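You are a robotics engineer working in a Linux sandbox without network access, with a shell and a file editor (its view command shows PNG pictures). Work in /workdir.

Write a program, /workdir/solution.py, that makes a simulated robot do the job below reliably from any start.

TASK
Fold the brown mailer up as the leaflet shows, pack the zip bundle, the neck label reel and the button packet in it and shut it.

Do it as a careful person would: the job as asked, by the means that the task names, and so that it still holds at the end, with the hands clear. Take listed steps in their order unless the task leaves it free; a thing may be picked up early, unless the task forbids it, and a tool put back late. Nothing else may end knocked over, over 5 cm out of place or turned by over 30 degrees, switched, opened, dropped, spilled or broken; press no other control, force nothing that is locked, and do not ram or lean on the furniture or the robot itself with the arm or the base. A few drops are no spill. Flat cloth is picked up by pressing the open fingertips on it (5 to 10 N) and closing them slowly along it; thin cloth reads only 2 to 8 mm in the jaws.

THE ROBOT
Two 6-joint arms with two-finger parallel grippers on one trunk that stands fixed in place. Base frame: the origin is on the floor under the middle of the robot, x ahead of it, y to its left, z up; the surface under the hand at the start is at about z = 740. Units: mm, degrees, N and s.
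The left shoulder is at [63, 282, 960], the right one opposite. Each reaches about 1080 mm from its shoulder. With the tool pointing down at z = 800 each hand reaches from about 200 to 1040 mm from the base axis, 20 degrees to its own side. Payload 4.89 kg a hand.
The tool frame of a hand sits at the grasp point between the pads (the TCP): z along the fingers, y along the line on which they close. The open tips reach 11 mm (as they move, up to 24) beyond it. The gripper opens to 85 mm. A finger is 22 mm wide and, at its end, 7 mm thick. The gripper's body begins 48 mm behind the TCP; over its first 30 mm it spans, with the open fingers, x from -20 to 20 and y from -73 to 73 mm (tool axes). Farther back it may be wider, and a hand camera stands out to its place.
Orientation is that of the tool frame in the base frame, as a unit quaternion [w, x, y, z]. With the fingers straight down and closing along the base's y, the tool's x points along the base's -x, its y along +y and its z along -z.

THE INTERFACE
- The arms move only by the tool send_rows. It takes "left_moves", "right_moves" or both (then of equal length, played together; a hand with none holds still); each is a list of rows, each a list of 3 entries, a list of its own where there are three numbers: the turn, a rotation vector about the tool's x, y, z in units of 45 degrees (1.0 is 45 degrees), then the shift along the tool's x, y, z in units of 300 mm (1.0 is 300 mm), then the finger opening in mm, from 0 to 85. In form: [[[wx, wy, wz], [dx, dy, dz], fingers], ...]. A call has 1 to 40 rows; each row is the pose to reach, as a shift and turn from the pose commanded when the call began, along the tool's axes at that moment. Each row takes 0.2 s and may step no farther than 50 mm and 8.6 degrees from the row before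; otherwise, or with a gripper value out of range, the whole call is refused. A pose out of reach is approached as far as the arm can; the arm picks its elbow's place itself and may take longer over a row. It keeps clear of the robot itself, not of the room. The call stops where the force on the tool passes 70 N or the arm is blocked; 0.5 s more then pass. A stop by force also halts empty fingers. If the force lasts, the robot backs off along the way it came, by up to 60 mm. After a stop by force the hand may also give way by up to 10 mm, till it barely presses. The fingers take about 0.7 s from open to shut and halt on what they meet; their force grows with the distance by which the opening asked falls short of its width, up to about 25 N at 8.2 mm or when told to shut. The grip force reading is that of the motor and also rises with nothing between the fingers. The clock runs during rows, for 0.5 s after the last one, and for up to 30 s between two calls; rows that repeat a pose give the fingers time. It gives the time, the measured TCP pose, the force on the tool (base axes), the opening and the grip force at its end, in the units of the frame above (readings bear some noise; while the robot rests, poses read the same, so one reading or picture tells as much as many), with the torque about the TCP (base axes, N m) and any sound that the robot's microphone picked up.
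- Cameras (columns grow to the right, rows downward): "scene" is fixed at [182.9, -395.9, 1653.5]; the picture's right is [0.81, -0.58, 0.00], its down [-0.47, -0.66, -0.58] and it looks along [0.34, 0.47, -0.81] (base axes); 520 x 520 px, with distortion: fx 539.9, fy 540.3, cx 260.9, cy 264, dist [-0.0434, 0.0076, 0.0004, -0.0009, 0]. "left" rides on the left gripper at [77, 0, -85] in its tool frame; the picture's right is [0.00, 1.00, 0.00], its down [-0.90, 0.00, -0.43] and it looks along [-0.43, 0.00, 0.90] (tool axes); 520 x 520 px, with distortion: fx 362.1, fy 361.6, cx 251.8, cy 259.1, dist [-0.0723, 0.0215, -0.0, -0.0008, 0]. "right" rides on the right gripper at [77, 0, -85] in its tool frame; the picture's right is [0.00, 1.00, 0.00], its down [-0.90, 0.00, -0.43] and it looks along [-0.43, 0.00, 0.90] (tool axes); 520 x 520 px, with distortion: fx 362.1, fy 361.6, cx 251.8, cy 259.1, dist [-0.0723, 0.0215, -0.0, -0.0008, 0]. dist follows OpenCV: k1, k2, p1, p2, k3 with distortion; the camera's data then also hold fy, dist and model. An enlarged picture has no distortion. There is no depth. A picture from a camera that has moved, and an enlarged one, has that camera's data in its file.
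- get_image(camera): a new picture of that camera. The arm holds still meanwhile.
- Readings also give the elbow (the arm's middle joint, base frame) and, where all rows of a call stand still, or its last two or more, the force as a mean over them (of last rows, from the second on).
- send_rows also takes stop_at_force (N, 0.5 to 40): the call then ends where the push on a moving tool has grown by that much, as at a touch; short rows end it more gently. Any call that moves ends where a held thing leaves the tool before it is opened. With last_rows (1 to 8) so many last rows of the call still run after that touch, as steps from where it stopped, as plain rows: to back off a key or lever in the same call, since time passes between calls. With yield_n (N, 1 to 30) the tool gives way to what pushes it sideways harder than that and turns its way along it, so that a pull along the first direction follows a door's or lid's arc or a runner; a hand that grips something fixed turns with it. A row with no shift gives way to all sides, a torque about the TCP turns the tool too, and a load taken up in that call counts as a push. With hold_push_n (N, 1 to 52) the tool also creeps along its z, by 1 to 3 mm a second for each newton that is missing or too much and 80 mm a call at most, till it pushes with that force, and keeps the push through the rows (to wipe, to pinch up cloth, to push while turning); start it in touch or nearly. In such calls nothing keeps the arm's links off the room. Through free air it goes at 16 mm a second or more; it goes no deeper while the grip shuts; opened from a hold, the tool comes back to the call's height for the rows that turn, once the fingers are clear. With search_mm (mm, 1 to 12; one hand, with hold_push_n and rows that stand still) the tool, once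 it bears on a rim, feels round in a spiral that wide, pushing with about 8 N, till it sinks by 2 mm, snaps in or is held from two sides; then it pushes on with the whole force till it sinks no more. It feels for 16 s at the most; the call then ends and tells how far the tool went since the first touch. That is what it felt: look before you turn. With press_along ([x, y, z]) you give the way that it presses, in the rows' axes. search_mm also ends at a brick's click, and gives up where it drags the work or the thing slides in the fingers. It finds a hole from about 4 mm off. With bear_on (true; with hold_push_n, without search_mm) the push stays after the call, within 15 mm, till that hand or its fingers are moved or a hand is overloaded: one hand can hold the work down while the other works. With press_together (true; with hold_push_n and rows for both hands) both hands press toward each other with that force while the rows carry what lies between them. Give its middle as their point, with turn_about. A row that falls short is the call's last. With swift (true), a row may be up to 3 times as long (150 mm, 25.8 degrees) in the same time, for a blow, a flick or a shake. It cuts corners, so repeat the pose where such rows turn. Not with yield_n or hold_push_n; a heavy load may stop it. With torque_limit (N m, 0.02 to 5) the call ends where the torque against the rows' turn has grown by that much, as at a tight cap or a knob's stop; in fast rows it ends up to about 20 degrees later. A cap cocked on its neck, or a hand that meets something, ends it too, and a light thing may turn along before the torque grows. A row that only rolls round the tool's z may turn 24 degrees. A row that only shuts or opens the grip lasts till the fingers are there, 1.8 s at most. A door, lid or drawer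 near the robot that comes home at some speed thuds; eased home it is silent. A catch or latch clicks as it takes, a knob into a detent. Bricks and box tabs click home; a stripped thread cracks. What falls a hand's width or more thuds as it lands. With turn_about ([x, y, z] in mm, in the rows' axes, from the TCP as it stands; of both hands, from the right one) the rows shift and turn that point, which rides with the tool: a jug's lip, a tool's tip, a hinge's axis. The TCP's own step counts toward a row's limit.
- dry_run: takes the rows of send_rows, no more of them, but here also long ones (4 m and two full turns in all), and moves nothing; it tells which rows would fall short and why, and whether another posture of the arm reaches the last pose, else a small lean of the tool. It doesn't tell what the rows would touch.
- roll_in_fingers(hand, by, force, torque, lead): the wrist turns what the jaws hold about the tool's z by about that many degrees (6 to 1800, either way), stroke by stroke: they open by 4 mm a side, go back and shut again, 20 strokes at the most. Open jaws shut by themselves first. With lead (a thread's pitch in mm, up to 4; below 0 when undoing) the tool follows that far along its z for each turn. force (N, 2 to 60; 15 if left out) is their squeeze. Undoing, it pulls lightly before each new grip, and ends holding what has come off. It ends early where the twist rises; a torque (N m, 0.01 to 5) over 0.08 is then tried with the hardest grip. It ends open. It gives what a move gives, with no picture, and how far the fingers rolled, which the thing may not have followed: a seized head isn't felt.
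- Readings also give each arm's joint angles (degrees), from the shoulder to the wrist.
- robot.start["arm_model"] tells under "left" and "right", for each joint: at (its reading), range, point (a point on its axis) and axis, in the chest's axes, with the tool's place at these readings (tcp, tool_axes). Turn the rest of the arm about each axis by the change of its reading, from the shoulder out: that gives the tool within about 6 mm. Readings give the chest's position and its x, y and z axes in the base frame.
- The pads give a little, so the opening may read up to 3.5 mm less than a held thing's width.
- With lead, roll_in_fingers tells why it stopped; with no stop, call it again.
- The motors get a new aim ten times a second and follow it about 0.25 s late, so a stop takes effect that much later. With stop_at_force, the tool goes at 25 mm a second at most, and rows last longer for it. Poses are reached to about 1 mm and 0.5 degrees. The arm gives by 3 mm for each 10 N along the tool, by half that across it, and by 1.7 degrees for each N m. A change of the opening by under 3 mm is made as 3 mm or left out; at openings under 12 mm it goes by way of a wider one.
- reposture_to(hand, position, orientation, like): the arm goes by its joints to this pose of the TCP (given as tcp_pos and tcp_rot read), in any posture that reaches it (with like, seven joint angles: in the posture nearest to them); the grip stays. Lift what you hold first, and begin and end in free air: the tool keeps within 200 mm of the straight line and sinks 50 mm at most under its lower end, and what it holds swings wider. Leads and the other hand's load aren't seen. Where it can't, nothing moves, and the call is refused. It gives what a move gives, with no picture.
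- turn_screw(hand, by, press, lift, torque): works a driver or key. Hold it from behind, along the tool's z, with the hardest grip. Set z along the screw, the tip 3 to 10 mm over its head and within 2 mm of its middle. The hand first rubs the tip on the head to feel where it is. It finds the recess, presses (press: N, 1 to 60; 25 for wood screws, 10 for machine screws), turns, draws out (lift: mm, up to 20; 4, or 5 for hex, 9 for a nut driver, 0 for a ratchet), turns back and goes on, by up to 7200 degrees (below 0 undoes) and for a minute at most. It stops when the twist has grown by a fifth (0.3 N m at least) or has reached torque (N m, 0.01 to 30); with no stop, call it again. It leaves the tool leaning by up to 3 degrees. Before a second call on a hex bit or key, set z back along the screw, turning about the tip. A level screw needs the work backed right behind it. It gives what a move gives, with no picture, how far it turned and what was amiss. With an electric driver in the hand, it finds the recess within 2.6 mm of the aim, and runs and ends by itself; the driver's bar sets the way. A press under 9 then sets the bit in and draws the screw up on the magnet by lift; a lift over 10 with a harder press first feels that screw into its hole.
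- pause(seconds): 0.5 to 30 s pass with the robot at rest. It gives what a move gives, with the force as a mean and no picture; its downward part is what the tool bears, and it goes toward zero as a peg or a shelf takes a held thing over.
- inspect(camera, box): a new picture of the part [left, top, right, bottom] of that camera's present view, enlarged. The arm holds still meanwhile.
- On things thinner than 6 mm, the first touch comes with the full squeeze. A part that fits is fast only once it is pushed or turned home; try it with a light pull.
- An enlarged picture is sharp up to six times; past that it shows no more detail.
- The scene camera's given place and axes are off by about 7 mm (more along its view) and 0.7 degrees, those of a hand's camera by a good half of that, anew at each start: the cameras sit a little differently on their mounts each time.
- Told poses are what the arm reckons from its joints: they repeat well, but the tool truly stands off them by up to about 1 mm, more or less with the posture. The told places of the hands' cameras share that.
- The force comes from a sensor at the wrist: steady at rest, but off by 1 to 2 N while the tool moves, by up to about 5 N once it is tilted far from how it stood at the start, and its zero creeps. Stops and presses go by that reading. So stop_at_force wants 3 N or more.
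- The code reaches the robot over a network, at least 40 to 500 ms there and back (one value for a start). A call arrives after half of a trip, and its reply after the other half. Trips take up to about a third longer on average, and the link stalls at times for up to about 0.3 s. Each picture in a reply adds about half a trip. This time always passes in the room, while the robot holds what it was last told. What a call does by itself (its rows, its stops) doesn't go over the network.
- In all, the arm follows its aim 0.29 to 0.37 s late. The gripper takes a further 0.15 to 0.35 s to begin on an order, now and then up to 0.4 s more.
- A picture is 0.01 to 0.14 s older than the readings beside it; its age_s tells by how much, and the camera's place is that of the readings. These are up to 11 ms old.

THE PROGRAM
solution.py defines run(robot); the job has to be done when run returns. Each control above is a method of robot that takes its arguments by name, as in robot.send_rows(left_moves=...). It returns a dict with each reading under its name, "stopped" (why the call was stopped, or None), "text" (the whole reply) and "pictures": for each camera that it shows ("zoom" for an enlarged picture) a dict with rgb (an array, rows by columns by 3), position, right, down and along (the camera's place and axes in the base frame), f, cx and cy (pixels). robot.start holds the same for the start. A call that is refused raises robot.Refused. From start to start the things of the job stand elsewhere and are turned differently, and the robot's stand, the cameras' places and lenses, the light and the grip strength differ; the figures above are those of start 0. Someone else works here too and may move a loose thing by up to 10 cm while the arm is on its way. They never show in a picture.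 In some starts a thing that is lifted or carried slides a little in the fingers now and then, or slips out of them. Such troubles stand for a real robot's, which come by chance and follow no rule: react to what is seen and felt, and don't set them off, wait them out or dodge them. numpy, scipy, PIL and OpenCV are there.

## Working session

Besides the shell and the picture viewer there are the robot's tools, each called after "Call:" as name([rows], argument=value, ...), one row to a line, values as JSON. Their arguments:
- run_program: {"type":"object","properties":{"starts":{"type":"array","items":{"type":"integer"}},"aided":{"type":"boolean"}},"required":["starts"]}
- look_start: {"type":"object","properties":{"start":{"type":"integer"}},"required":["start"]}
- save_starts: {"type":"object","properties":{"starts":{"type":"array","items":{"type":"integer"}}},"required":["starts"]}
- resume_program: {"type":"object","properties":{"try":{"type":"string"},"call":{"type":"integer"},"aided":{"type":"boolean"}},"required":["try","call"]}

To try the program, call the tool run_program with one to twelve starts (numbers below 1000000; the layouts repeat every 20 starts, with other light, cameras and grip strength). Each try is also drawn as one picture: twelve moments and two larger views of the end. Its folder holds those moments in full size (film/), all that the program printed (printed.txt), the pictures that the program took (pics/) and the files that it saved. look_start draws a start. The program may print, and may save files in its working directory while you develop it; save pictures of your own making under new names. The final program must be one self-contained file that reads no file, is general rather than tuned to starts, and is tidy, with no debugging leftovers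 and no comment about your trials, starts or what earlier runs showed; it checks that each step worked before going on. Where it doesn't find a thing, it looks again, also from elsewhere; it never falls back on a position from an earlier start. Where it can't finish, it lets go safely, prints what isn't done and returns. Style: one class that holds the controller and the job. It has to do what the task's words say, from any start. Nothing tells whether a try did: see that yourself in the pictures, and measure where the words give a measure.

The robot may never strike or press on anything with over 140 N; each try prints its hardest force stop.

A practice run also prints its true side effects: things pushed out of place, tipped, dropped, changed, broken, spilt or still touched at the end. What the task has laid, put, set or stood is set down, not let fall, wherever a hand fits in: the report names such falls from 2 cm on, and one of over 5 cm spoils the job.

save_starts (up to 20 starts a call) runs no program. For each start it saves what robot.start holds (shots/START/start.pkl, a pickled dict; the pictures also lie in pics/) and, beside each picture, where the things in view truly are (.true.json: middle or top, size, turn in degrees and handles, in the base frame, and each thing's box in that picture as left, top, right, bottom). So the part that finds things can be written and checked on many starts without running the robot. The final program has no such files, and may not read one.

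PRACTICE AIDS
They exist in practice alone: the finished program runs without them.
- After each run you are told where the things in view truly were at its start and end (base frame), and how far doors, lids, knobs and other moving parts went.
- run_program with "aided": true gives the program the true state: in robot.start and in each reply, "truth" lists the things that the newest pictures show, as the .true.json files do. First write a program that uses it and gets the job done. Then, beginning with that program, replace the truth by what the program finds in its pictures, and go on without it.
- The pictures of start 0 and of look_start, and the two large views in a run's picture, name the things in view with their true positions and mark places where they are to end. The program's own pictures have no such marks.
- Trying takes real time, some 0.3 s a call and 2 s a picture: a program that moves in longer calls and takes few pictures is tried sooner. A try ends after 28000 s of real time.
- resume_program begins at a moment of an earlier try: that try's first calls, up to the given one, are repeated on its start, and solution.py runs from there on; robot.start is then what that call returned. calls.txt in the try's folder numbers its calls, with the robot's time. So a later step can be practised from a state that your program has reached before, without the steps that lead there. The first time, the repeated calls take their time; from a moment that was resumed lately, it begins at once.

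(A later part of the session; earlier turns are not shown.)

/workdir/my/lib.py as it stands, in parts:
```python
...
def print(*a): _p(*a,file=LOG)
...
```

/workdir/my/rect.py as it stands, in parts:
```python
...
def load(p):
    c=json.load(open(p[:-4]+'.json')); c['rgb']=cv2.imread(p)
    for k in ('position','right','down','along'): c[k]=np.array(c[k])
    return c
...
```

```bash
cd /workdir/my; cat st.py; cat st2.py; cat x1.py x2.py x3.py; cat mk.sh
```

```text
def tipz(g): return 23.8-(56.75-np.sqrt(57**2-(g/2-5.3)**2))
U=np.array([1.,0,0]); V=np.array([0,1.,0])
def lean(u=0,v=0): return -unit([np.tan(np.radians(u)),np.tan(np.radians(v)),1])
def tag(b,t):
    if type(b.robot).__name__=='Mock': b.robot.tag=t
    print('==',t,'t=%.0f'%b.r['time'])
def need(b,ok):
    if not ok and type(b.robot).__name__!='Mock': raise SystemExit
def look(b,name,cam='scene',half=150,c=(0,0,60)):
    if not hasattr(b,'cam'): b.cam=(b.robot.start.get('pictures') or {}).get('scene') or b.take(b.robot.get_image(camera='scene'))['pictures']['scene']
    P=b.cam
    d=b.P(*c)-np.array(P['position']); z=d@P['along']; x=P['cx']+P['f']*(d@P['right'])/z; y=P['cy']+P['f']*(d@P['down'])/z; k=P['f']*half/z
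    b.snap(name,'scene',[int(x-k),int(y-k),int(x+k),int(y+k)]); m=b.T['brown mailer']
    print('  look',name,b.RM.T@(np.array(m['centre'])-b.c),m['yaw'],m['tilt'],b.angs())
def press(b,h,p,z,x,g=0,F=45,high=110):
    off=(0,0,tipz(g))
    b.go(**{h:[b.tip((*p,high),z,x,g,off),b.tip((*p,14),z,x,g,off)]},v=200)
    b.go(**{h:[b.tip((*p,-5),z,x,g,off)]},v=12,stop_at_force=8)
    b.go(**{h:[(None,)]*5},hold_push_n=F,bear_on=True,press_along=(-b.cmd[h][1][2]).tolist()); b.log('press',[h])
def up(b,h,d=100,g=None,v=200):
    p,R=b.cmd[h]; b.go(**{h:[(p+Z*d,R,g)]},v=v)
def unpress(b,h,d=100):
    up(b,h,d+12); b.sync(h)

def mir(P): return P+[(u,-v) for u,v in P[::-1]]
PAN={'floor':(None,None,None,mir([(-54,93),(54,93)])),
 'front':('floor',(-54,0),(-1,0),mir([(-54,90),(-125,90)])),
 'back':('floor',(54,0),(1,0),mir([(54,90),(125,90)])),
 'lid':('back',(125,0),(1,0),mir([(125,82),(229.6,82)])),
 'tuck':('lid',(229.6,0),(1,0),mir([(229.6,78),(276,78),(290,72),(296,58)]))}
for s,n in ((1,'l'),(-1,'r')):
    f=lambda P:[(u,s*v) for u,v in P]
    ear=[(57,90),(123,90),(121.5,115),(107,140),(57,140)]
    PAN[n+'fe']=('front',(0,90*s),(0,s),f([(-u,v) for u,v in ear]))
    PAN[n+'be']=('back',(0,90*s),(0,s),f(ear))
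    PAN[n+'wing']=('lid',(0,82*s),(0,s),f([(127,82),(223,82),(202,145),(172,145),(150,125),(135,102)]))
    PAN[n+'o']=('floor',(0,93.3*s),(0,s),f([(-56,93.3),(56,93.3),(56,164.2),(-56,164.2)]))
    PAN[n+'t']=(n+'o',(0,164.2*s),(0,s),f([(-54,164.2),(54,164.2),(54,171.2),(-54,171.2)]))
    PAN[n+'i']=(n+'t',(0,171.2*s),(0,s),f([(-52,171.2),(52,171.2),(49,240),(-49,240)]))
def frames(A):
    F={'floor':(np.eye(3),np.array([0,0,1.4]))}
    for n,(par,hp,d,P) in PAN.items():
        if par is None: continue
        R0,t0=F[par]; a=A.get(n,A.get(n[0]+'t',0) if n[1:]=='i' else 0)
        Rj=rot(np.cross([*d,0],[0,0,1]),a); hp=np.array([*hp,0.])
        F[n]=(R0@Rj,R0@(hp-Rj@hp)+t0)
    return F
def spot(name,A,uv):
    # a point on the outer face of a panel and that face's normal
    R,t=frames(A)[name]; return R@np.array([*uv,-1.4])+t,-R[:,2]
def against(b,p,n,z,x,g=0,finger=0):
    # fingertip bearing on the plane through p with normal n; finger = side of the tool's y that touches (0: both, shut)
    R=frame(z,x); t=tipz(g); sides=(finger,) if finger else (1,-1)
    Q=np.array([(i,s*(g/2+j),t-k) for i in(-11,11) for s in sides for j,k in((0,0),(4.8,0),(12,6.5))])@R.T
    c=R@np.array([0,finger*(g/2+2.4),t])
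    return b.P(*(p-c-n*((Q-c)@n).min())),b.RM@R,g
def chk(b,T,A,lab=''):
    if mock(b):
        import model
        print('   chk',lab,model.fmt(model.clear(b.RM.T@(T[0]-b.c),b.RM.T@T[1],T[2],A,lim=8)))
    return T
def backz(b): return max([b.T[k]['centre'][2] for k in b.seen if k in ('lid','tuck flap','right lid wing','left lid wing')] or [999])
def mock(b): return type(b.robot).__name__=='Mock'
def refresh(b):
    if not mock(b): b.mframe()
def drag(b,h,c,a):
    tag(b,'drag'); T=lambda z:b.tip((0,0,z),-Z,-U,85,(0,0,tipz(85)))
    b.go(**{h:[T(100),T(12)]},v=250)
    b.go(**{h:[T(-5)]},v=12,stop_at_force=6); up(b,h,-14); b.log('press',[h])
    z=b.cmd[h][0][2]; b.c=np.array([*c,740.]); b.RM=rot(Z,a); p,R,g=T(0); p[2]=z
    b.go(**{h:[(p,R,g)]},v=45,w=15); b.log('moved',[h]); up(b,h,40); b.log('up',[h]); refresh(b)
def front_wall(b):
    tag(b,'front'); R=['right']
    h=np.array([-54,-40,1.4]); L=71
    def face(phi,r): return h+r*(-U*cd(phi)+Z*sd(phi))-1.4*(U*sd(phi)+Z*cd(phi))
    def push(phi,l=28,s=16):
        f=lean(-l,0)
        if l>=90-phi+12: return b.tip(face(phi,L-12),f,-V,0,(0,-4.8*sg,23.8))
        return b.tip(face(phi,L),f,-V,0,(0,-11*sg,23.8-s))
    sg=-np.sign(frame(lean(-28,0),-V)[0,1])
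    press(b,'left',(21,0),lean(17,17),V,high=45)
    b.snap('edge','scene',[220,300,300,380])
    p,Rr,g=push(0); u=b.RM@U
    b.go(right=[(p-u*14+Z*100,Rr,0),(p-u*14,Rr,0)],v=250); b.log('down',R)
    b.go(right=[push(a) for a in (0,5,10,15,20)],v=40); b.log('20')
    b.go(right=[push(a) for a in (30,40,50,60)],v=60); b.log('60')
    need(b,mock(b) or b.now('front wall')>40)
    b.go(right=[push(a) for a in np.linspace(70,142,8)],v=80); b.log('top',R)
    b.take(b.robot.pause(seconds=12)); b.log('held',R)
    b.go(right=[push(a) for a in np.linspace(130,75,6)],v=100)
    p,Rr=b.cmd['right']; b.go(right=[(p-u*15,Rr),(p+b.RM@np.array([0,-150,120]),Rr)],v=250); b.log('rel',R)
    unpress(b,'left',100); refresh(b)
def wallpose(b,h,phi,v,g,roll=0,about=0,dz=0,depth=30,side=15):
    # hand on the front wall standing at phi, fingers reaching depth below its top; the box is rolled about the line v=about
    s=1 if h=='left' else -1; d=-U*cd(phi)+Z*sd(phi); Q=rot(U,-s*roll); o=V*s*about
    p=np.array([-54,s*v,1.4+dz])+d*(71-depth)
    return b.tip(Q@(p-o)+o,Q@-(d*cd(side)+s*V*sd(side)),Q@(s*V),g,(0,0,23.8))
def pinch(b,h,v,phi=82):
    t=wallpose(b,h,phi,v,36,depth=-25)
    b.go(**{h:[(t[0]+Z*30,t[1],36),t,wallpose(b,h,phi,v,36)]},v=200)
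    b.go(**{h:[(None,None,0)]}); b.log('pinch',[h]); need(b,b.r[h+'_opening']>1.5)
def back_wall(b):
    tag(b,'back'); R=['right']
    def A(phi,r,bend): return np.array([54+71*cd(phi)+(r-71)*cd(phi+bend)+1.4*sd(phi),-60,1.4+71*sd(phi)+(r-71)*sd(phi+bend)-1.4*cd(phi)])
    F=lambda p:b.tip(p,lean(0,-45),-U,0,(0,0,23.8))
    def push(phi,bend=8):
        if phi<=80:
            p=A(phi,200,bend)+np.array([11,0,-34]); p[2]=max(p[2],6); return F(p)
        return F(A(phi,160,bend)+11*U)
    pinch(b,'left',0+30); b.c=np.array([347+135.,60,740]); b.RM=np.eye(3)
    def wing(phi,bend=9,wb=3):
        B=dict(front=82,back=phi,lid=bend,tuck=wb); p,n=spot('tuck',B,(264,-78)); z=rot(Z,10)@lean(0,-66); R=frame(z,V)
        q=p+n*(11*abs(R[:,0]@n)+12*abs(R[:,1]@n))+z*28
        q[2]=max(q[2],14); return chk(b,b.tip(q,z,V,0,(0,0,23.8)),B,f'wing{phi}')
    out=b.RM@np.array([0,-45.,0]); t=wing(0,0,0)
    b.go(left=[wallpose(b,'left',82,30,0,roll=13,about=200)],right=[(t[0]+out+Z*120,t[1],0)],v=250); b.log('lifted')
    look(b,'lift',half=260,c=(80,0,30))
    need(b,mock(b) or backz(b)>760)
    b.go(right=[(t[0]+out,t[1]),t],v=150); b.log('under',R)
    b.go(left=[wallpose(b,'left',82,30,0)],v=60,w=15); b.log('lowered')
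    b.go(left=[(None,None,36)]); b.go(left=[wallpose(b,'left',82,30,36,depth=-30)]); b.log('released')
    need(b,mock(b) or backz(b)>750)
    press(b,'left',(0,-10),lean(-8,25),-U,high=100)
    look(b,'held',half=220,c=(60,0,60))
    for seg in ((6,12,20,30),(40,50,60),(70,80)):
        b.go(right=[wing(a) for a in seg],v=100); b.log(seg[-1],R)
    look(b,'b80',half=220,c=(60,0,60))
    need(b,mock(b) or backz(b)>800)
    t2=push(24,0)
    b.go(right=[wing(a,0,0) for a in (65,50,33)]+[wing(24,0,0),t2],v=150); b.log('rel',R)
    unpress(b,'left',100); refresh(b); press(b,'left',(0,159),lean(0,33),V,g=85,high=110)
    b.go(right=[push(a) for a in (45,60,70,80,95,110,125,139)],v=120); b.log('top',R)
    look(b,'b140',half=220,c=(0,0,60))
    b.take(b.robot.pause(seconds=12)); b.log('held',R)
    b.go(right=[push(a,0) for a in (125,110,95,80,68)],v=150); b.log('rel',R)
    p,Rr=b.cmd['right']; b.go(right=[(p+b.RM@np.array([0,-150,30.]),Rr)],v=200)
    need(b,mock(b) or b.T['back wall']['now']<100 or 'back wall' not in b.seen)
    unpress(b,'left',110); refresh(b)
    look(b,'bdone',half=220,c=(0,0,60))


def squeeze(b,s,name,A,a,uv,yaw,gmax=85,slant=60):
    # one finger turns an ear or a wing, the other comes to lie behind the panel that it hangs on
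    B={**A,name:a}; z=np.array([sd(yaw)*sd(slant),-s*cd(yaw)*sd(slant),-cd(slant)]); R=frame(z,Z); f=int(np.sign(-R[0,1]*uv[0]))
    p,n=spot(name,B,uv); corner=spot(PAN[name][0],B,(uv[0],PAN[name][1][1]+s*1.4))[0]; g=20
    for _ in range(4):
        T=against(b,p,n,z,Z,g,f); q=b.RM.T@(T[0]-b.c); g=float(np.clip(g/2+(corner-q)@(-f*R[:,1])+0.5,0,gmax))
    return chk(b,against(b,p,n,z,Z,g,f),B,f'{name}{a} g{g:.0f}')
def hold_front(b,H,phi=83):
    pinch(b,H,30,phi); b.go(**{H:[wallpose(b,H,90,30,0,dz=-2)]}); b.log('held',[H])
def backpose(b,h,phi,g,roll=0,about=0,dz=0,out=0,slant=20):
    s=1 if h=='left' else -1; d=U*cd(phi)+Z*sd(phi); Q=rot(U,-s*roll); o=V*s*about
    z=-s*V*cd(slant)-d*sd(slant); p=np.array([54,s*76,1.4+dz])+d*42-z*out
    T=b.tip(Q@(p-o)+o,Q@z,Q@d,g,(0,0,23.8))
    return T if roll or dz else chk(b,T,dict(front=85,back=phi),'backpose')
def hold_back(b,H,phi=78):
    t=backpose(b,H,phi,40,out=85)
    b.go(**{H:[(t[0]+Z*70,*t[1:]),t,backpose(b,H,phi,40)]},v=200)
    b.go(**{H:[(None,None,0)]}); b.log('pinch',[H]); need(b,b.r[H+'_opening']>1.5)
    b.c[1]=0; b.go(**{H:[backpose(b,H,phi,0,dz=3)]},v=60)
    b.go(**{H:[backpose(b,H,91,0,dz=-2)]}); b.log('held',[H])
def ears(b,s):
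    W,H=('left','right') if s>0 else ('right','left'); n=W[0]; tag(b,'ears '+W); A=dict(front=90,back=90)
    def back(a,yaw,gmax=85,r=40,wall=90): return squeeze(b,s,n+'be',{**A,'back':wall},a,(82,s*(90+r)),yaw,gmax)
    def front(a,yaw,gmax=85,r=40): return squeeze(b,s,n+'fe',A,a,(-82,s*(90+r)),0,gmax)
    off=lambda t,u,v,z:(t[0]+b.RM@np.array([u,s*v,z],float),*t[1:])
    t=back(0,0,0,36,75); b.go(**{W:[off(t,14,45,110),off(t,14,35,10),off(t,14,0,0)]},v=250)
    for seg in ([(0,0,0,36),(20,0,0,36),(40,0,25,38)],[(60,3,45),(80,6,55),(100,10)],[(115,12),(130,14),(148,16,85,42)]):
        b.go(**{W:[back(*x) for x in seg]},v=70); b.log('be%d'%seg[-1][0],[W])
    look(b,'be',half=110,c=(0,s*70,40)); b.take(b.robot.pause(seconds=2))
    b.go(**{W:[back(120,12),back(95,10),back(70,5,55),off(back(70,5,55),0,50,10)]},v=100); A[n+'be']=80; b.log('rel',[W])
    A['front']=82; t=front(0,0,0,36); A['front']=90; p,R=b.cmd[W]
    b.go(**{W:[(p+b.RM@np.array([0,s*20,20]),R,0),off(t,-14,35,10),off(t,-14,0,0)]},v=200)
    for seg in ([(0,0,0,36),(20,0,0,36),(40,0,25,38),(60,3,45),(80,6,55),(100,10)],[(115,12),(130,14),(148,16,85,42)]):
        b.go(**{W:[front(*x) for x in seg]},v=70); b.log('fe%d'%seg[-1][0],[W])
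    b.take(b.robot.pause(seconds=2))
    b.go(**{W:[front(120,12),front(95,10),front(70,5,55),off(front(70,5,55),0,80,30)]},v=100)
    look(b,'ears',half=110,c=(0,s*70,40))
def side(b,s,rear=False):
    W,H=('left','right') if s>0 else ('right','left'); n=W[0]; tag(b,'side '+W); A={'front':88,'back':90,n+'fe':90,n+'be':90}
    inner=-s; u0=-12
    def edge(phi,psi):
        B={**A,n+'o':phi,n+'t':psi/2}; p,_=spot(n+'i',B,(u0,s*240)); T=b.tip(p,lean(0,s*40),-U,0,(0,inner*12,23.8-22))
        T[0][2]=max(T[0][2],740+6+17); return chk(b,T,B,f'edge{phi}')
    def face(phi,psi,l,g,rho=40):
        B={**A,n+'o':phi,n+'t':psi/2}; p,nn=spot(n+'i',B,(u0,s*(171.2+rho)))
        if g is None:
            g=30
            for _ in range(4):
                T=against(b,p,nn,lean(0,s*l),-U,g,inner); q=b.RM.T@(T[0]+T[1]@np.array([0,-inner*g/2,tipz(g)])-b.c); g+=(94.7+0.5-s*q[1])/cd(l)
        return chk(b,against(b,p,nn,lean(0,s*l),-U,g,inner),B,f'face{phi} {psi} g{g:.0f}')
    t=edge(0,0); t=(t[0]-b.RM@V*s*12,*t[1:]); out=b.RM@V*s*42
    b.go(**{H:[backpose(b,H,80,0,roll=7,about=150,dz=8) if rear else wallpose(b,H,90,30,0,roll=9,about=150)],W:[(t[0]+out+Z*60,*t[1:])]},v=200); b.log('lifted')
    b.go(**{W:[(t[0]+out,*t[1:]),t]},v=150)
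    b.go(**{H:[backpose(b,H,91,0,dz=-2) if rear else wallpose(b,H,90,30,0,dz=-2)]},v=60,w=15); b.log('lowered')
    b.go(**{W:[edge(a,12) for a in (12,20,30,40)]},v=100); b.log('40'); print('  tilt',b.T['brown mailer']['tilt'])
    b.go(**{W:[face(50,14,40,0),face(65,14,38,15),face(80,14,30,35),face(90,14,25,50)]},v=100); b.log('90',[W])
    b.go(**{W:[face(90,a,25,52) for a in (30,50,70)]+[face(90,90,22,None,36)]},v=60); b.log('roll90',[W])
    for x in ((105,16,36),(120,10,38),(135,5,41),(150,0,45),(165,0,48)):
        b.go(**{W:[face(90,x[0],x[1],None,x[2])]},v=40); b.log('roll%d'%x[0],[W])
    for g,z in ((14,22),(9,20),(0,20),(14,20),(11,10),(0,10)):
        b.go(**{W:[b.tip((u0,s*(95.2-max(g,10)/2),z),-Z,-U,g),(None,),(None,)]},v=40); b.log('shut%d'%g)
        if b.clicks: break
    b.clicks=0
    b.go(**{W:[(None,None,30)]}); b.log('open',[W]); up(b,W,110)
    need(b,mock(b) or b.now(W+' outer wall')>80)
    b.go(**{H:[(None,None,38)]}); b.go(**{H:[backpose(b,H,88,38,out=90) if rear else wallpose(b,H,88,30,36,depth=-40)]})
    look(b,'done',half=110,c=(0,s*70,60))
def away(b,h,g=0):
    s=1 if h=='left' else -1; p,R=b.cmd[h]
    b.go(**{h:[(p+Z*max(0,920-p[2]),R),b.tip((-30,s*260,180),-Z,-U,g)]},v=250)
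def press_top(b,s):
    W='left' if s>0 else 'right'; T=lambda z:b.tip((-8,s*88.5,z),-Z,-U,0,(0,0,23.8))
    b.go(**{W:[T(130),T(82)]},v=200)
    for F in (15,20):
        b.go(**{W:[T(60)]},v=12,stop_at_force=F); b.log('top',[W])
    b.go(**{W:[T(130)]}); b.log('off',[W])
def swing(b,H,a):
    b.RM=rot(Z,a); b.go(**{H:[wallpose(b,H,90,30,0,dz=0)]},v=60,w=20); b.log('swung',[H])
def twist(b,s,top=114,sig=5):
    W='left' if s>0 else 'right'; tag(b,'twist'); A=dict(front=90,back=88,lo=90,ro=90,lt=90,rt=90,lfe=90,rfe=90,lbe=90,rbe=90)
    def T(a,g,out=0):
        B={**A,'tuck':a}; R,t=frames(B)['tuck']; d=R[:,0]; z=-s*V*cd(sig)-d*sd(sig)
        return chk(b,b.tip(R@np.array([229.6+42,s*56,0])+t-z*out,z,d,g,(0,0,23.8)),B,f'tw{a}')
    t=T(0,40,60); b.go(**{W:[t,T(0,40)]},v=200); b.go(**{W:[(None,None,0)]}); b.log('grip',[W]); need(b,b.r[W+'_opening']>1.5)
    for seg in ((15,30,45,60),(75,90,105,top)): b.go(**{W:[T(a,0) for a in seg]}); b.log('tw',[W])
    b.take(b.robot.pause(seconds=3))
    b.go(**{W:[T(a,0) for a in (100,85,68)]}); b.go(**{W:[(None,None,30)]}); b.go(**{W:[T(68,30,110)]}); b.log('rel',[W])
BOX=dict(front=90,back=88,lo=90,ro=90,lt=90,rt=90,lfe=90,rfe=90,lbe=90,rbe=90,tuck=65)
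def wing(b,s,top=158):
    W='left' if s>0 else 'right'; n=W[0]; tag(b,'wing '+W)
    def T(a,gmax=85,r=48,lid=2): return squeeze(b,s,n+'wing',{**BOX,'lid':lid},a,(187,s*(82+r)),0,gmax)
    off=lambda t,u,v,z:(t[0]+b.RM@np.array([u,s*v,z],float),*t[1:])
    t=T(0,0,48,-2); b.go(**{W:[off(t,14,45,10),off(t,14,0,0)]},v=200)
    for seg in ([(0,0,48,0),(15,0,48,8),(40,25,48,8)],[(60,50,48,6),(80,60,48,4),(100,)],[(115,),(130,),(145,),(top,)]):
        b.go(**{W:[T(*x) for x in seg]},v=70); b.log('w%d'%seg[-1][0],[W])
    b.take(b.robot.pause(seconds=2))
    b.go(**{W:[T(130),T(100),T(75,60),off(T(75,60),0,50,20)]},v=100); b.log('rel',[W])
def hold_top(b,H,l=24):
    s=1 if H=='left' else -1; g=70
    T=lambda z:chk(b,b.tip((0,s*85.5,z+9.2*np.tan(np.radians(l))),lean(0,s*l),s*V,g,(-11,0,tipz(g))),{**BOX,H[0]+'wing':90},'top')
    t=T(84); b.go(**{H:[(t[0]+b.RM@np.array([0,s*35,25]),*t[1:]),t]},v=200)
    b.go(**{H:[T(62)]},v=12,stop_at_force=6)
    b.go(**{H:[(None,)]*5},hold_push_n=25,bear_on=True,press_along=(-b.cmd[H][1][2]).tolist()); b.log('press',[H])
def cage(b,s):
    W='left' if s>0 else 'right'; tag(b,'cage'); A={**BOX,'back':89,'lwing':90,'rwing':90}
    def T(a,th,d,l,slack=0,v=10):
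        B={**A,'lid':a,'tuck':th}; z=lean(l,0); R=frame(z,s*V); f=int(np.sign(-R[0,1])); p,n=spot('tuck',B,(229.6+d,s*v)); q,m=spot('lid',B,(180,0)); g=45
        for _ in range(4):
            t=against(b,p,n,z,s*V,g,f); e=b.RM.T@(t[0]-b.c)+R[:,2]*tipz(g)-f*R[:,1]*g/2; g=min(85,g+(q-e)@m/(-f*R[:,1]@m)+slack)
        return chk(b,against(b,p,n,z,s*V,g,f),B,f'cage{a} {th} g{g:.0f}')
    def lid(a,e,g,l=0):
        B={**A,'lid':a,'tuck':180-a-12}; z=lean(l,0); R=frame(z,s*V); f=int(np.sign(R[0,1]))
        return chk(b,against(b,*spot('lid',B,(125+e,s*10)),z,s*V,g,f),B,f'lid{a}')
    t=T(0,55,40,10,12); b.go(**{W:[(t[0]+b.RM@np.array([0,s*120,45]),*t[1:]),(t[0]+Z*35,*t[1:]),t]},v=200)
    for seg in ([(3,70,40,10,12),(5,85,40,10,12),(6,100,40,10,10),(7,112,40,10,8)],[(12,114,40,8),(20,114,40,5),(30,114,38,0)],[(38,115,36,-5),(46,116,35,-10)],[(52,116,35,-10),(58,116,34,-10)],[(63,113,30,-10),(67,110,26,-10)]):
        b.go(**{W:[T(*x) for x in seg]},v=50); b.log('c%d'%seg[-1][0],[W])
        if seg[-1][0] in (7,46,67): look(b,'cage',half=130,c=(0,0,90))
    b.go(**{W:[lid(67,62,70,-8),lid(72,66,75,-5),lid(78,70,80,0)]},v=40); b.log('l78',[W])
    unpress(b,'right' if s>0 else 'left',60); away(b,'right' if s>0 else 'left')
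    b.go(**{W:[lid(84,80,80),lid(87,88,80)]},v=40); b.log('l87',[W])
    b.go(**{W:[lid(98,88,80)]},v=10,stop_at_force=15); b.log('home',[W])
    b.take(b.robot.pause(seconds=2)); up(b,W,80,v=40); b.log('off',[W]); away(b,W)
    look(b,'shut',half=130,c=(0,0,60)); b.take(b.robot.pause(seconds=5)); b.log('end',[W])
def let_go(b,H,phi=90):
    b.go(**{H:[(None,None,36)]}); b.go(**{H:[wallpose(b,H,phi,30,36,depth=-40)]})
def run(robot):
    b=Bot(robot); b.mframe()
    try: drag(b,'left',(347+95,60),0); front_wall(b); back_wall(b); ears(b,-1); side(b,-1)
    except SystemExit: pass
def run(robot):
    b=Bot(robot); b.mframe()
    if mock(b): b.c=np.array([482,60,740.]); b.RM=np.eye(3)
    try:
        hold_back(b,'right'); ears(b,1); side(b,1,True); refresh(b)
        hold_front(b,'left',88); ears(b,-1); side(b,-1)
    except SystemExit: pass
def run(robot):
    b=Bot(robot); b.mframe()
    if mock(b): b.c=np.array([478,-8,740.]); b.RM=np.eye(3)
    try:
        away(b,'right'); press_top(b,1); refresh(b)
        hold_front(b,'left',90); swing(b,'left',27); twist(b,-1); p,R=b.cmd['right']; b.go(right=[(p+b.RM@np.array([60,-20,0]),frame(b.RM@lean(0,-60),Z))]); swing(b,'left',0); wing(b,-1); look(b,'w1',half=150,c=(0,0,100))
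        b.go(left=[(None,None,36)]); p,R=b.cmd['left']; b.go(left=[(p+b.RM@np.array([-5,10,40]),R),(p+b.RM@np.array([-20,170,60]),R)]); refresh(b)
        hold_top(b,'right'); wing(b,1); look(b,'w2',half=150,c=(0,0,100)); refresh(b); cage(b,1)
    except SystemExit: pass
#!/bin/bash
# concatenates the lib and an experiment into solution.py
cat /workdir/my/lib.py "$@" > /workdir/solution.py
```

```bash
cd /workdir/my; cat model.py mock.py mont.py rect.py; ls ../runs; ls ../shots/1; cat ../shots/1/*.true.json | head -c 3000
```

```text
# offline geometry: arms, gripper, box panels, mock robot
import numpy as np, pickle, cv2
from scipy.spatial.transform import Rotation as Rot
def rot(axis,deg):
    a=np.array(axis,float); return Rot.from_rotvec(a/np.linalg.norm(a)*np.radians(deg)).as_matrix()
START=pickle.load(open('/workdir/shots/1/start.pkl','rb'))
AM=START['arm_model']; CH=np.array([0,0,960.]); J=[0,1,3,4,5,6]
def fk(h,q):
    m=AM[h]; R=np.eye(3); t=np.zeros(3); pts=[]; ax=[]
    for k,j in enumerate(J):
        p=R@np.array(m['point'][j])+t; a=R@np.array(m['axis'][j]); pts.append(p+CH); ax.append(a)
        Rj=rot(a,q[k]-m['at'][j]); R=Rj@R; t=Rj@(t-p)+p
    return R@np.array(m['tcp'])+t+CH, R@np.array(m['tool_axes']).T, np.array(pts), np.array(ax)
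def ik(h,p,R,q):
    q=np.array(q,float)
    for it in range(60):
        p0,R0,pts,ax=fk(h,q); e=np.r_[p-p0,200*Rot.from_matrix(R@R0.T).as_rotvec()]
        if np.linalg.norm(e)<0.05: break
        Jm=np.r_[np.cross(ax,p0-pts).T,200*ax.T]
        d=np.degrees(np.linalg.solve(Jm.T@Jm+4*np.eye(6),Jm.T@e)); q+=d*min(1,15/np.abs(d).max())
    return q,np.linalg.norm(e)
def limits(h,q):
    r=np.array([AM[h]['range'][j] for j in J]); return np.minimum(q-r[:,0],r[:,1]-q)
def tipz(g): return 23.8-(56.75-np.sqrt(57**2-(g/2-5.3)**2))
def gboxes(g):
    t=tipz(g); B={}
    for s,n in ((1,'+'),(-1,'-')):
        y=lambda a,b:tuple(sorted((s*a,s*b)))
        B['pad'+n]=((-11,11),y(g/2,g/2+4.8),(t-37,t))
        B['fin'+n]=((-11,11),y(g/2+4.8,g/2+13),(t-40,t-6.5))
        B['fin2'+n]=((-14,14),y(g/2+4,g/2+24),(t-52,t-43))
        w=np.interp(g,[0,40,85],[46,59,75])
        B['link'+n]=((-14,14),y(g/2+8,(g/2+24+w)/2),(t-62,t-52))
        B['knu'+n]=((-17.5,17.5),y(g/4,w),(23.8-78,min(t-62,23.8-62)))
        B['knu2'+n]=((-17.5,17.5),y(0,np.interp(g,[0,40,85],[62,68,75])),(23.8-100,23.8-78))
    B['body']=((-20,20),(-45,45),(23.8-120,23.8-95))
    B['cyl']=((-35,35),(-35,35),(23.8-175,23.8-120))
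    B['plug']=((-55,-30),(-15,15),(23.8-145,23.8-108))
    B['cam']=((20,98),(-15,15),(23.8-140,23.8-108))
    return B
def boxpts(b,step=5):
    ax=[np.linspace(lo,hi,max(2,int((hi-lo)/step)+1)) for lo,hi in b]
    G=np.stack(np.meshgrid(*ax,indexing='ij'),-1); m=np.zeros(G.shape[:3],bool)
    m[[0,-1]]=m[:,[0,-1]]=m[:,:,[0,-1]]=True
    return G[m]
_c={}
def gpts(g,step=5):
    k=(round(g),step)
    if k not in _c: _c[k]={n:boxpts(b,step) for n,b in gboxes(k[0]).items()}
    return _c[k]
def capsules(h,q):
    p,R,pts,ax=fk(h,q); z=R[:,2]; a=ax[1]*(1 if h=='left' else -1)
    wc=p-z*242
    w2=pts[4]; w1=pts[3]
    return [(pts[1],pts[2]+a*0-a*131,60),(pts[2],pts[3],45),(w1+a*25,w2-a*0,42),(w2-(wc-w2)*0.25,wc,42),(wc-z*25,p-z*130,42)]
def segdist(P,a,b):
    d=b-a; f=np.clip((P-a)@d/(d@d),0,1); return np.linalg.norm(P-a-f[:,None]*d,axis=1)
def armgap(S):
    # S: {h:(q,g)}
    out=(1e9,'')
    G={};C={};F={}
    for h,(q,g) in S.items():
        p,R,_,_=fk(h,q); F[h]=(p,R,g); G[h]=np.vstack(list(gpts(g,12).values()))@R.T+p; C[h]=capsules(h,q)
    for h,o in (('left','right'),('right','left')):
        for i,(a,b,r) in enumerate(C[h]):
            d=segdist(G[o],a,b).min()-r
            if d<out[0]: out=(d,f'{h[0]}cap{i}-grip')
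            for j,(a2,b2,r2) in enumerate(C[o]):
                d=segdist(np.linspace(a2,b2,12),a,b).min()-r-r2
                if d<out[0]: out=(d,f'{h[0]}cap{i}-cap{j}')
    p,R,g=F['left']; L=(G['right']-p)@R
    for n,b in gboxes(g).items():
        b=np.array(b); d=np.linalg.norm(np.maximum(0,np.maximum(b[:,0]-L,L-b[:,1])),axis=1).min()
        if d<out[0]: out=(d,'l'+n+'-grip')
    return out
# ---- box: polygons in flat (u,v) coordinates, hinge (point, outward direction), parent
def mir(P): return P+[(u,-v) for u,v in P[::-1]]
PAN={'floor':(None,None,None,mir([(-54,93),(54,93)])),
 'front':('floor',(-54,0),(-1,0),mir([(-54,90),(-125,90)])),
 'back':('floor',(54,0),(1,0),mir([(54,90),(125,90)])),
 'lid':('back',(125,0),(1,0),mir([(125,82),(229.6,82)])),
 'tuck':('lid',(229.6,0),(1,0),mir([(229.6,78),(276,78),(290,72),(296,58)]))}
for s,n in ((1,'l'),(-1,'r')):
    f=lambda P:[(u,s*v) for u,v in P]
    ear=[(57,90),(123,90),(121.5,115),(107,140),(57,140)]
    PAN[n+'fe']=('front',(0,90*s),(0,s),f([(-u,v) for u,v in ear]))
    PAN[n+'be']=('back',(0,90*s),(0,s),f(ear))
    PAN[n+'wing']=('lid',(0,82*s),(0,s),f([(127,82),(223,82),(202,145),(172,145),(150,125),(135,102)]))
    PAN[n+'o']=('floor',(0,93.3*s),(0,s),f([(-56,93.3),(56,93.3),(56,164.2),(-56,164.2)]))
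    PAN[n+'t']=(n+'o',(0,164.2*s),(0,s),f([(-54,164.2),(54,164.2),(54,171.2),(-54,171.2)]))
    PAN[n+'i']=(n+'t',(0,171.2*s),(0,s),f([(-52,171.2),(52,171.2),(49,240),(-49,240)]))
def frames(A):
    F={'floor':(np.eye(3),np.array([0,0,1.4]))}
    for n,(par,hp,d,P) in PAN.items():
        if par is None: continue
        R0,t0=F[par]; a=A.get(n,A.get(n[0]+'t',0) if n[1:]=='i' else 0)
        Rj=rot(np.cross([*d,0],[0,0,1]),a); hp=np.array([*hp,0.])
        F[n]=(R0@Rj,R0@(hp-Rj@hp)+t0)
    return F
def polydist(Q,P):
    P=np.array(P,float); E=np.roll(P,-1,0)-P; d=np.full(len(Q),1e9); sg=[]
    for a,e in zip(P,E):
        f=np.clip((Q-a)@e/(e@e),0,1); d=np.minimum(d,np.linalg.norm(Q-a-f[:,None]*e,axis=1)); sg.append(e[0]*(Q-a)[:,1]-e[1]*(Q-a)[:,0])
    sg=np.array(sg); d[(sg>=0).all(0)|(sg<=0).all(0)]=0
    return d
def clear(p,R,g,A,lim=12,step=3):
    # pose in the mailer frame (z from the table); returns {panel:(gap,part)}
    out={}; F=frames(A); G=gpts(g,step); names=[n for n,x in G.items() for _ in x]; W=np.vstack(list(G.values()))@R.T+p
    i=W[:,2].argmin()
    if W[i,2]<lim: out['table']=(round(W[i,2],1),names[i])
    for n,(Rn,t) in F.items():
        L=(W-t)@Rn; m=np.nonzero(np.abs(L[:,2])<lim+2)[0]
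        if not len(m): continue
        d=np.hypot(polydist(L[m,:2],PAN[n][3]),L[m,2])-1.4; i=d.argmin()
        if d[i]<lim: out[n]=(round(d[i],1),names[m[i]])
    return out
def fmt(c): return ' '.join(f'{k}:{v[0]:.0f}{v[1]}' for k,v in c.items())
def draw(items,fn='/workdir/my/m.png',sz=330,views=((0,0),(90,0),(0,90)),scale=0.85,centre=(0,0,90)):
    # items: list of (A,[(p,R,g)..],label); views: azimuth, elevation
    rows=[]
    for az,el in views:
        row=[]
        V=np.array([[0,-1,0],[0,0,-1],[1,0,0.]])@rot([0,1,0],-el)@rot([0,0,1],-az)
        for A,H,lab in items:
            im=np.full((sz,sz,3),255,np.uint8); pr=lambda X:np.int32(((X-np.array(centre))@V.T)[:,:2]*scale+sz/2)
            for n,(Rn,t) in frames(A).items():
                cv2.polylines(im,[pr(np.c_[np.array(PAN[n][3]),np.zeros(len(PAN[n][3]))]@Rn.T+t)],True,(30,90,160),1,cv2.LINE_AA)
            for k,(p,R,g) in enumerate(H):
                for b in gboxes(g).values():
                    C=np.array([[x,y,z] for x in b[0] for y in b[1] for z in b[2]])@R.T+p
                    cv2.polylines(im,[cv2.convexHull(pr(C))],True,((200,0,0),(0,140,0))[k%2],1,cv2.LINE_AA)
            cv2.putText(im,lab,(3,12),0,0.42,(0,0,0),1); row.append(im)
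        rows.append(np.hstack(row))
    cv2.imwrite(fn,np.vstack(rows))
class Mock:
    class Refused(Exception): pass
    def __init__(s,start=1,verbose=True):
        import json,copy
        st=pickle.load(open(f'/workdir/shots/{start}/start.pkl','rb')); s.st=st
        s.truth=[t for c in ('left','right','scene') for t in json.load(open(f'/workdir/shots/{start}/pics/000_{c}.true.json'))['things']]
        s.q={h:np.array(st[h+'_joint angles'])[J] for h in ('left','right')}; s.g={h:85. for h in s.q}; s.t=0; s.n=0
        s.P={h:fk(h,s.q[h])[:2] for h in s.q}
        s.start={**st,**s.reply()}; s.tag=''; s.worst={}
    def reply(s,stopped=None):
        r={'time':s.t,'stopped':stopped,'text':'','truth':s.truth,'pictures':{}}
        for h in s.q:
            p,R=s.P[h]; q=Rot.from_matrix(R).as_quat()
            r.update({h+'_tcp_pos':list(p),h+'_tcp_rot':[q[3],*q[:3]],h+'_force':[0,0,0],h+'_moment':[0,0,0],h+'_opening':s.g[h],h+'_grip_force':0,h+'_joint angles':list(np.insert(s.q[h],2,0))})
        return r
    def note(s,kind,val,txt):
        k=(s.tag,kind)
        if k not in s.worst or val<s.worst[k][0]: s.worst[k]=(val,f'call {s.n} {txt}')
    def send_rows(s,left_moves=None,right_moves=None,**kw):
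        s.n+=1; M={h:m for h,m in (('left',left_moves),('right',right_moves)) if m is not None}; P0=dict(s.P)
        n=len(next(iter(M.values()))); assert 1<=n<=40 and all(len(m)==n for m in M.values())
        for i in range(n):
            dt=0.2
            for h,m in M.items():
                w,d,g=m[i]; p=P0[h][0]+P0[h][1]@np.array(d)*300; R=P0[h][1]@Rot.from_rotvec(np.array(w)*np.pi/4).as_matrix()
                step=np.linalg.norm(p-s.P[h][0]); assert step<=50.01 and 0<=g<=85
                rv=np.degrees(Rot.from_matrix(s.P[h][1].T@R).as_rotvec()); assert np.linalg.norm(rv)<=8.61 or (np.linalg.norm(rv[:2])<0.01 and abs(rv[2])<=24),rv
                if 'stop_at_force' in kw: dt=max(dt,step/25)
                q,e=ik(h,p,R,s.q[h]); l=limits(h,q)
                s.note('jstep',-np.abs(q-s.q[h]).max(),h); s.note('ik',-e,h); s.note('lim',l.min(),f'{h} j{l.argmin()}')
                s.note('sing',abs(np.sin(np.radians(q[4]))),h)
                s.note('low',min(min(a[2],b[2])-r for a,b,r in capsules(h,q)[2:])-740,h)
                s.note('wall',620-max(max(a[1],b[1])+r for a,b,r in capsules(h,q)),h)
                s.note('chest',min(min(a[0],b[0])-r for a,b,r in capsules(h,q)[2:])-150,h)
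                s.q[h]=q; s.P[h]=(p,R); s.g[h]=g
            s.t+=dt
            d,w=armgap({h:(s.q[h],s.g[h]) for h in s.q}); s.note('gap',d,w)
        s.t+=0.9
        return s.reply('stopped: the force changed' if 'stop_at_force' in kw else None)
    def pause(s,seconds): s.n+=1; s.t+=seconds+0.3; return s.reply()
    def get_image(s,camera): s.n+=1; s.t+=0.4; return {'pictures':{camera:s.st['pictures'][camera]},'truth':s.truth}
    def inspect(s,camera,box): s.n+=1; s.t+=0.4; return {'pictures':{'zoom':s.st['pictures'][camera]},'truth':s.truth}
    def report(s):
        th={'jstep':-20,'ik':-0.5,'lim':10,'sing':0.3,'low':30,'chest':40,'gap':40,'wall':40}
        for (tag,k),(v,t) in s.worst.items():
            if v<th[k]: print(f'{tag:14s}{k:6s}{v:7.1f} {t}')
        print('time',round(s.t),'calls',s.n)
import sys,os; sys.path.insert(0,'/workdir/my'); os.makedirs('/tmp/mk',exist_ok=True); os.chdir('/tmp/mk')
import model
m=model.Mock(int(sys.argv[1]) if len(sys.argv)>1 else 1); g={}
exec(open('/workdir/solution.py').read(),g); g['run'](m); m.report()
import sys,glob,cv2,numpy as np,os
# usage: mont.py rundir [cols] [size] [pattern]
d=sys.argv[1]; cols=int(sys.argv[2]) if len(sys.argv)>2 else 4; sz=int(sys.argv[3]) if len(sys.argv)>3 else 390
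pat=sys.argv[4] if len(sys.argv)>4 else 's[0-9]*.png'
d=sorted(glob.glob(f'/workdir/runs/{d}*'))[0] if not os.path.isdir(d) else d
fs=[f for p in pat.split(',') for f in sorted(glob.glob(d+'/'+p))]
ims=[]
for f in fs:
    im=cv2.imread(f)
    if '/film/' in f: w=im.shape[1]; h=im.shape[0]; im=im[:,(w-h)//2:(w+h)//2]
    pass; im=np.clip(im*(215/np.percentile(im,98)),0,255).astype(np.uint8)
    k=sz/max(im.shape[:2]); im=cv2.resize(im,None,fx=k,fy=k,interpolation=cv2.INTER_AREA if k<1 else cv2.INTER_CUBIC)
    c=np.zeros((sz,sz,3),np.uint8); c[:im.shape[0],:im.shape[1]]=im[:sz,:sz]
    cv2.putText(c,os.path.basename(f)[:-4],(4,14),0,0.5,(0,255,255),1); ims.append(c)
while len(ims)%cols: ims.append(np.zeros((sz,sz,3),np.uint8))
cv2.imwrite('/workdir/my/m.png',np.vstack([np.hstack(ims[i:i+cols]) for i in range(0,len(ims),cols)]))
import json,cv2,numpy as np,glob,sys
def load(p):
    c=json.load(open(p[:-4]+'.json')); c['rgb']=cv2.imread(p)
    for k in ('position','right','down','along'): c[k]=np.array(c[k])
    return c
def proj(c,P):
    d=P-c['position']; x=d@c['right']; y=d@c['down']; z=d@c['along']
    x=x/z;y=y/z
    if c.get('dist') is not None:
        k1,k2,p1,p2,k3=c['dist']; r2=x*x+y*y; f=1+k1*r2+k2*r2*r2+k3*r2**3
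        x,y=x*f+2*p1*x*y+p2*(r2+2*x*x), y*f+p1*(r2+2*y*y)+2*p2*x*y
    return np.stack([c['cx']+c['f']*x,c['cy']+c.get('fy',c['f'])*y],-1)
002_start1
003_start1
004_start1
005_start1
006_start1
007_start1
008_start1
009_start1
010_start1
011_start1
012_start1
013_start1
014_start1
015_start1
016_start1
017_start1
018_start1
019_start1
020_start1
021_start1
022_start1
023_start1
pics
start.pklcat: '../shots/1/*.true.json': No such file or directory
```

View /workdir/my/tops.png

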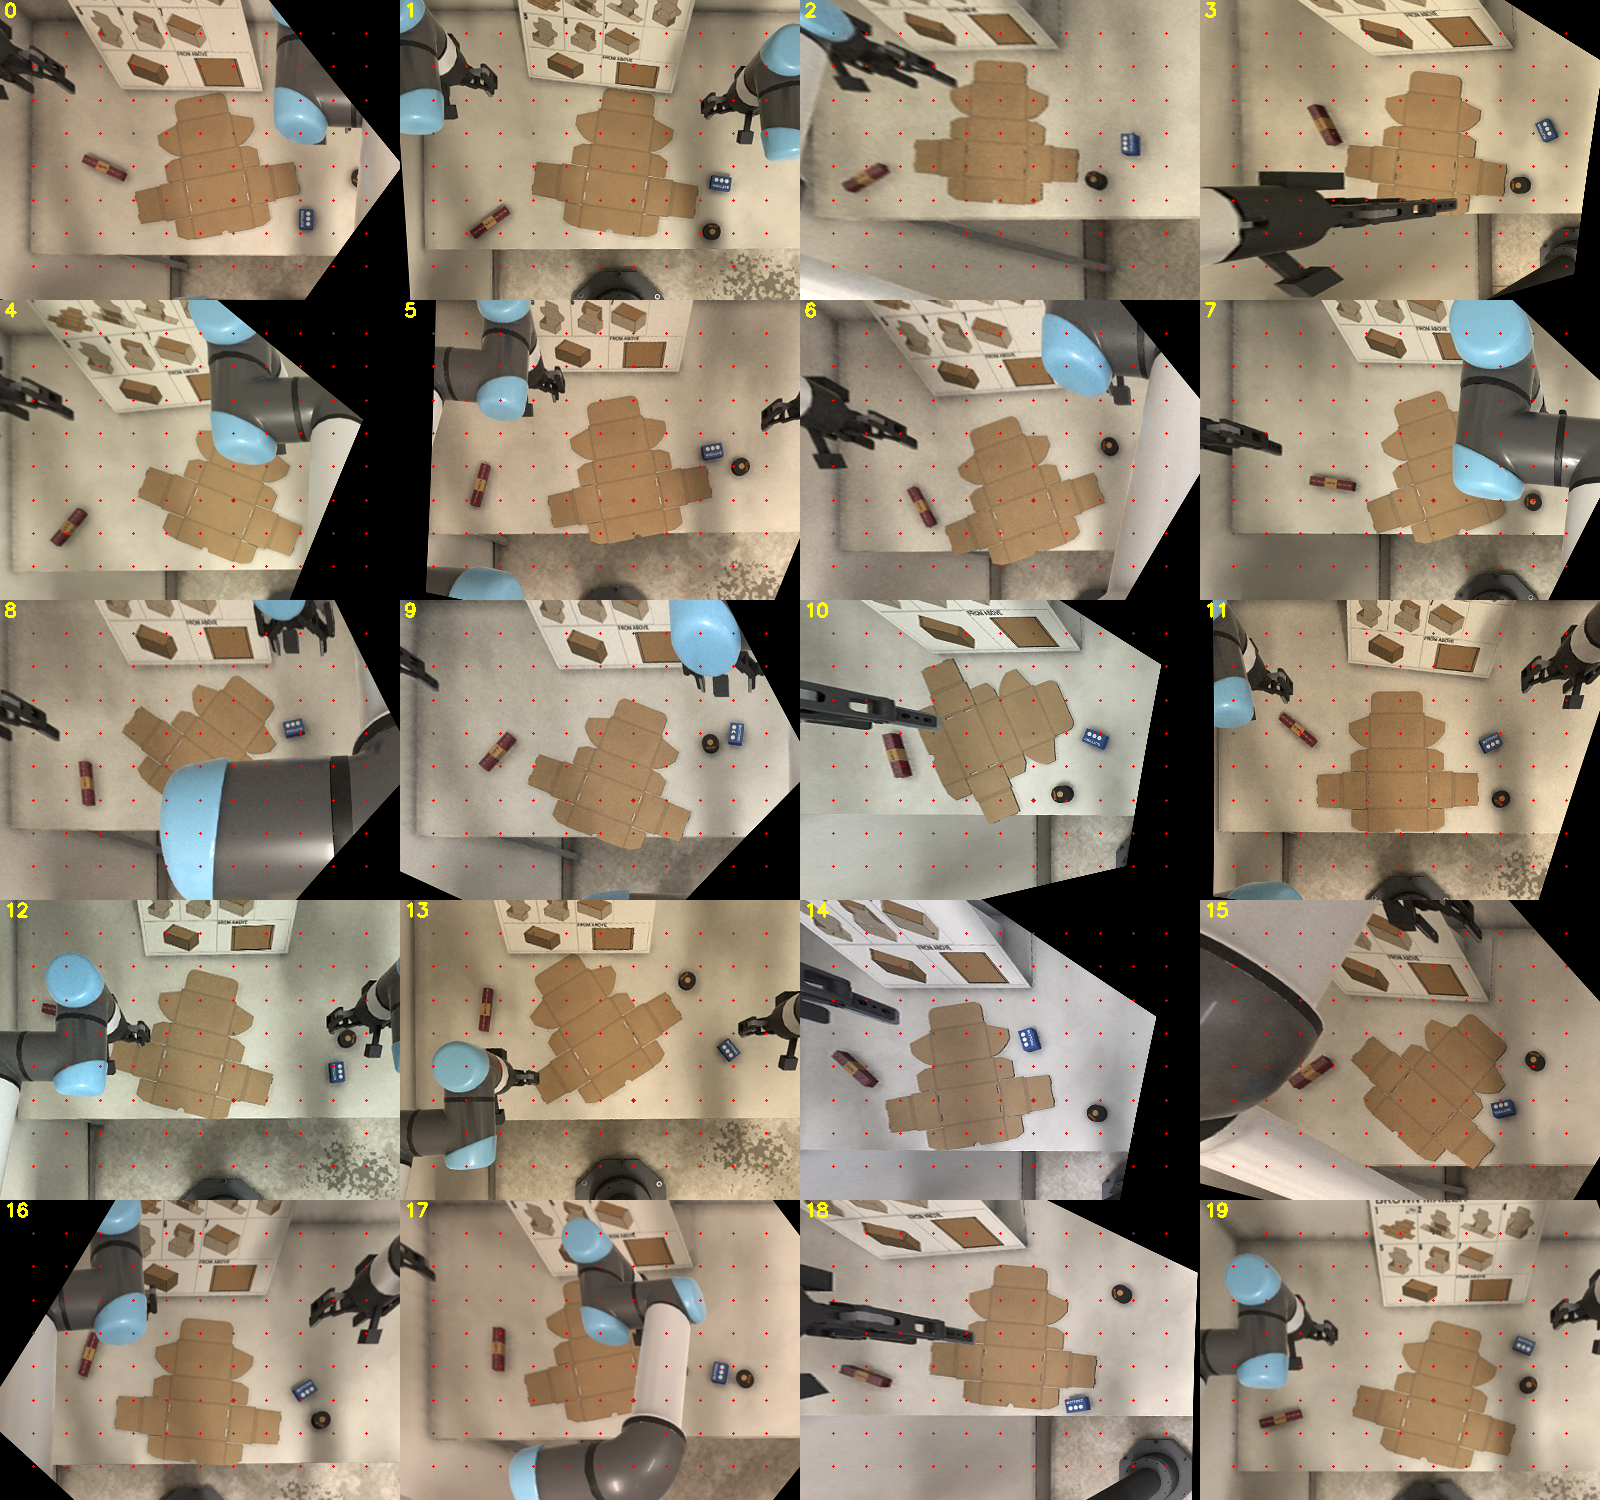

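```bash
cd /workdir/my; cat > q1.py <<'E'
import json,pickle,numpy as np,cv2
ims=[]
for s in range(20):
    T={}
    for c in ('left','right','scene'):
        for t in json.load(open(f'/workdir/shots/{s}/pics/000_{c}.true.json'))['things']: T[t['name']]=t
    st=pickle.load(open(f'/workdir/shots/{s}/start.pkl','rb'))
    m=T['brown mailer']
    if s==0: print([k for k in T]); print(m)
    g=lambda k:(np.round(T[k]['centre']).astype(int).tolist(),round(T[k].get('yaw',0))) if k in T else None
    print(s,np.round(m['centre'],1),round(m['yaw']+90),m['size'],np.round(st['left_tcp_pos']).astype(int),np.round(st['right_tcp_pos']).astype(int),np.round(st['chest position']),[g(k) for k in T if 'leaflet' in k])
    if s in (0,3,10,14): ims+= [st['pictures']['left']['rgb'][:,:,::-1],st['pictures']['right']['rgb'][:,:,::-1]]
cv2.imwrite('m.png',cv2.resize(np.vstack([np.hstack(ims[:4]),np.hstack(ims[4:])]),None,fx=.7,fy=.7,interpolation=cv2.INTER_AREA))
E
python3 q1.py
```

```text
['brown mailer', 'zip bundle', 'brown mailer inside', 'neck label reel', 'button packet', 'brown mailer left lid wing', 'brown mailer right inner wall', 'brown mailer left back ear', 'brown mailer right wall top', 'brown mailer left inner wall', 'brown mailer left wall top', 'brown mailer left outer wall', 'brown mailer right outer wall', 'brown mailer lid', 'brown mailer tuck flap', 'brown mailer back wall']
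{'name': 'brown mailer', 'centre': [533.0, 40.0, 741.0], 'size': [186.0, 108.0, 3.0], 'yaw': -79.0, 'tilt': 0, 'foot_top_z': [740.0, 743.0], 'box': [217, 259, 324, 349]}
0 [533.  40. 741.] 11 [186.0, 108.0, 3.0] [675 301 978] [ 595 -312  974] [ -0.  -0. 960.] []
1 [522.  34. 741.] -9 [186.0, 108.0, 3.0] [ 694  355 1036] [ 663 -218  982] [ -0.   0. 960.] []
2 [615.  96. 741.] -4 [186.0, 108.0, 3.0] [ 601  360 1074] [ 638 -160 1027] [ -0.   0. 960.] []
3 [581.  27. 741.] -7 [186.0, 108.0, 3.0] [ 535  166 1021] [ 510 -304  992] [ -0.  -0. 960.] []
4 [472.  31. 741.] -22 [186.0, 108.0, 3.0] [ 600  231 1038] [ 571 -265 1026] [  0.   0. 960.] [([879, 131, 873], -85)]
5 [506.  -3. 741.] 11 [186.0, 108.0, 3.0] [682 240 972] [ 602 -328  998] [  0.  -0. 960.] []
6 [457.  30. 741.] 19 [186.0, 108.0, 3.0] [ 538  154 1017] [ 631 -361 1044] [ -0.  -0. 960.] []
7 [523. -46. 741.] 19 [186.0, 108.0, 3.0] [ 533  172 1077] [ 568 -334 1040] [ -0.   0. 960.] []
8 [579.  92. 741.] -37 [186.0, 108.0, 3.0] [ 498  258 1044] [ 704 -255  999] [ -0.  -0. 960.] []
9 [511.  72. 741.] -21 [186.0, 108.0, 3.0] [656 365 994] [ 621 -300 1038] [ -0.   0. 960.] []
10 [663. 159. 741.] -67 [186.0, 108.0, 3.0] [ 545  372 1025] [ 630 -180 1054] [ -0.  -0. 960.] []
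11 [526. 107. 741.] 1 [186.0, 108.0, 3.0] [686 423 976] [ 708 -210  988] [ -0.  -0. 960.] []
12 [590. 130. 741.] -14 [186.0, 108.0, 3.0] [ 588  276 1017] [ 629 -253  982] [  0.  -0. 960.] []
13 [663.  74. 741.] 32 [186.0, 108.0, 3.0] [549 296 989] [ 650 -280 1006] [ -0.   0. 960.] []
14 [489. 168. 741.] 10 [186.0, 108.0, 3.0] [ 529  416 1036] [ 550 -105 1078] [ -0.  -0. 960.] []
15 [480.  21. 741.] -42 [186.0, 108.0, 3.0] [ 685  230 1034] [ 700 -313 1000] [  0.  -0. 960.] [([882, 26, 873], -93)]
16 [426. 113. 741.] -6 [186.0, 108.0, 3.0] [602 322 982] [ 579 -130 1004] [ -0.  -0. 960.] []
17 [585.  66. 741.] 11 [186.0, 108.0, 3.0] [ 654  297 1079] [ 570 -239 1001] [ -0.  -0. 960.] []
18 [600.  38. 741.] -5 [186.0, 108.0, 3.0] [ 694  304 1055] [ 607 -209 1052] [ -0.   0. 960.] []
19 [452.   6. 741.] -14 [186.0, 108.0, 3.0] [611 298 982] [ 618 -295 1059] [  0.   0. 960.] []
```

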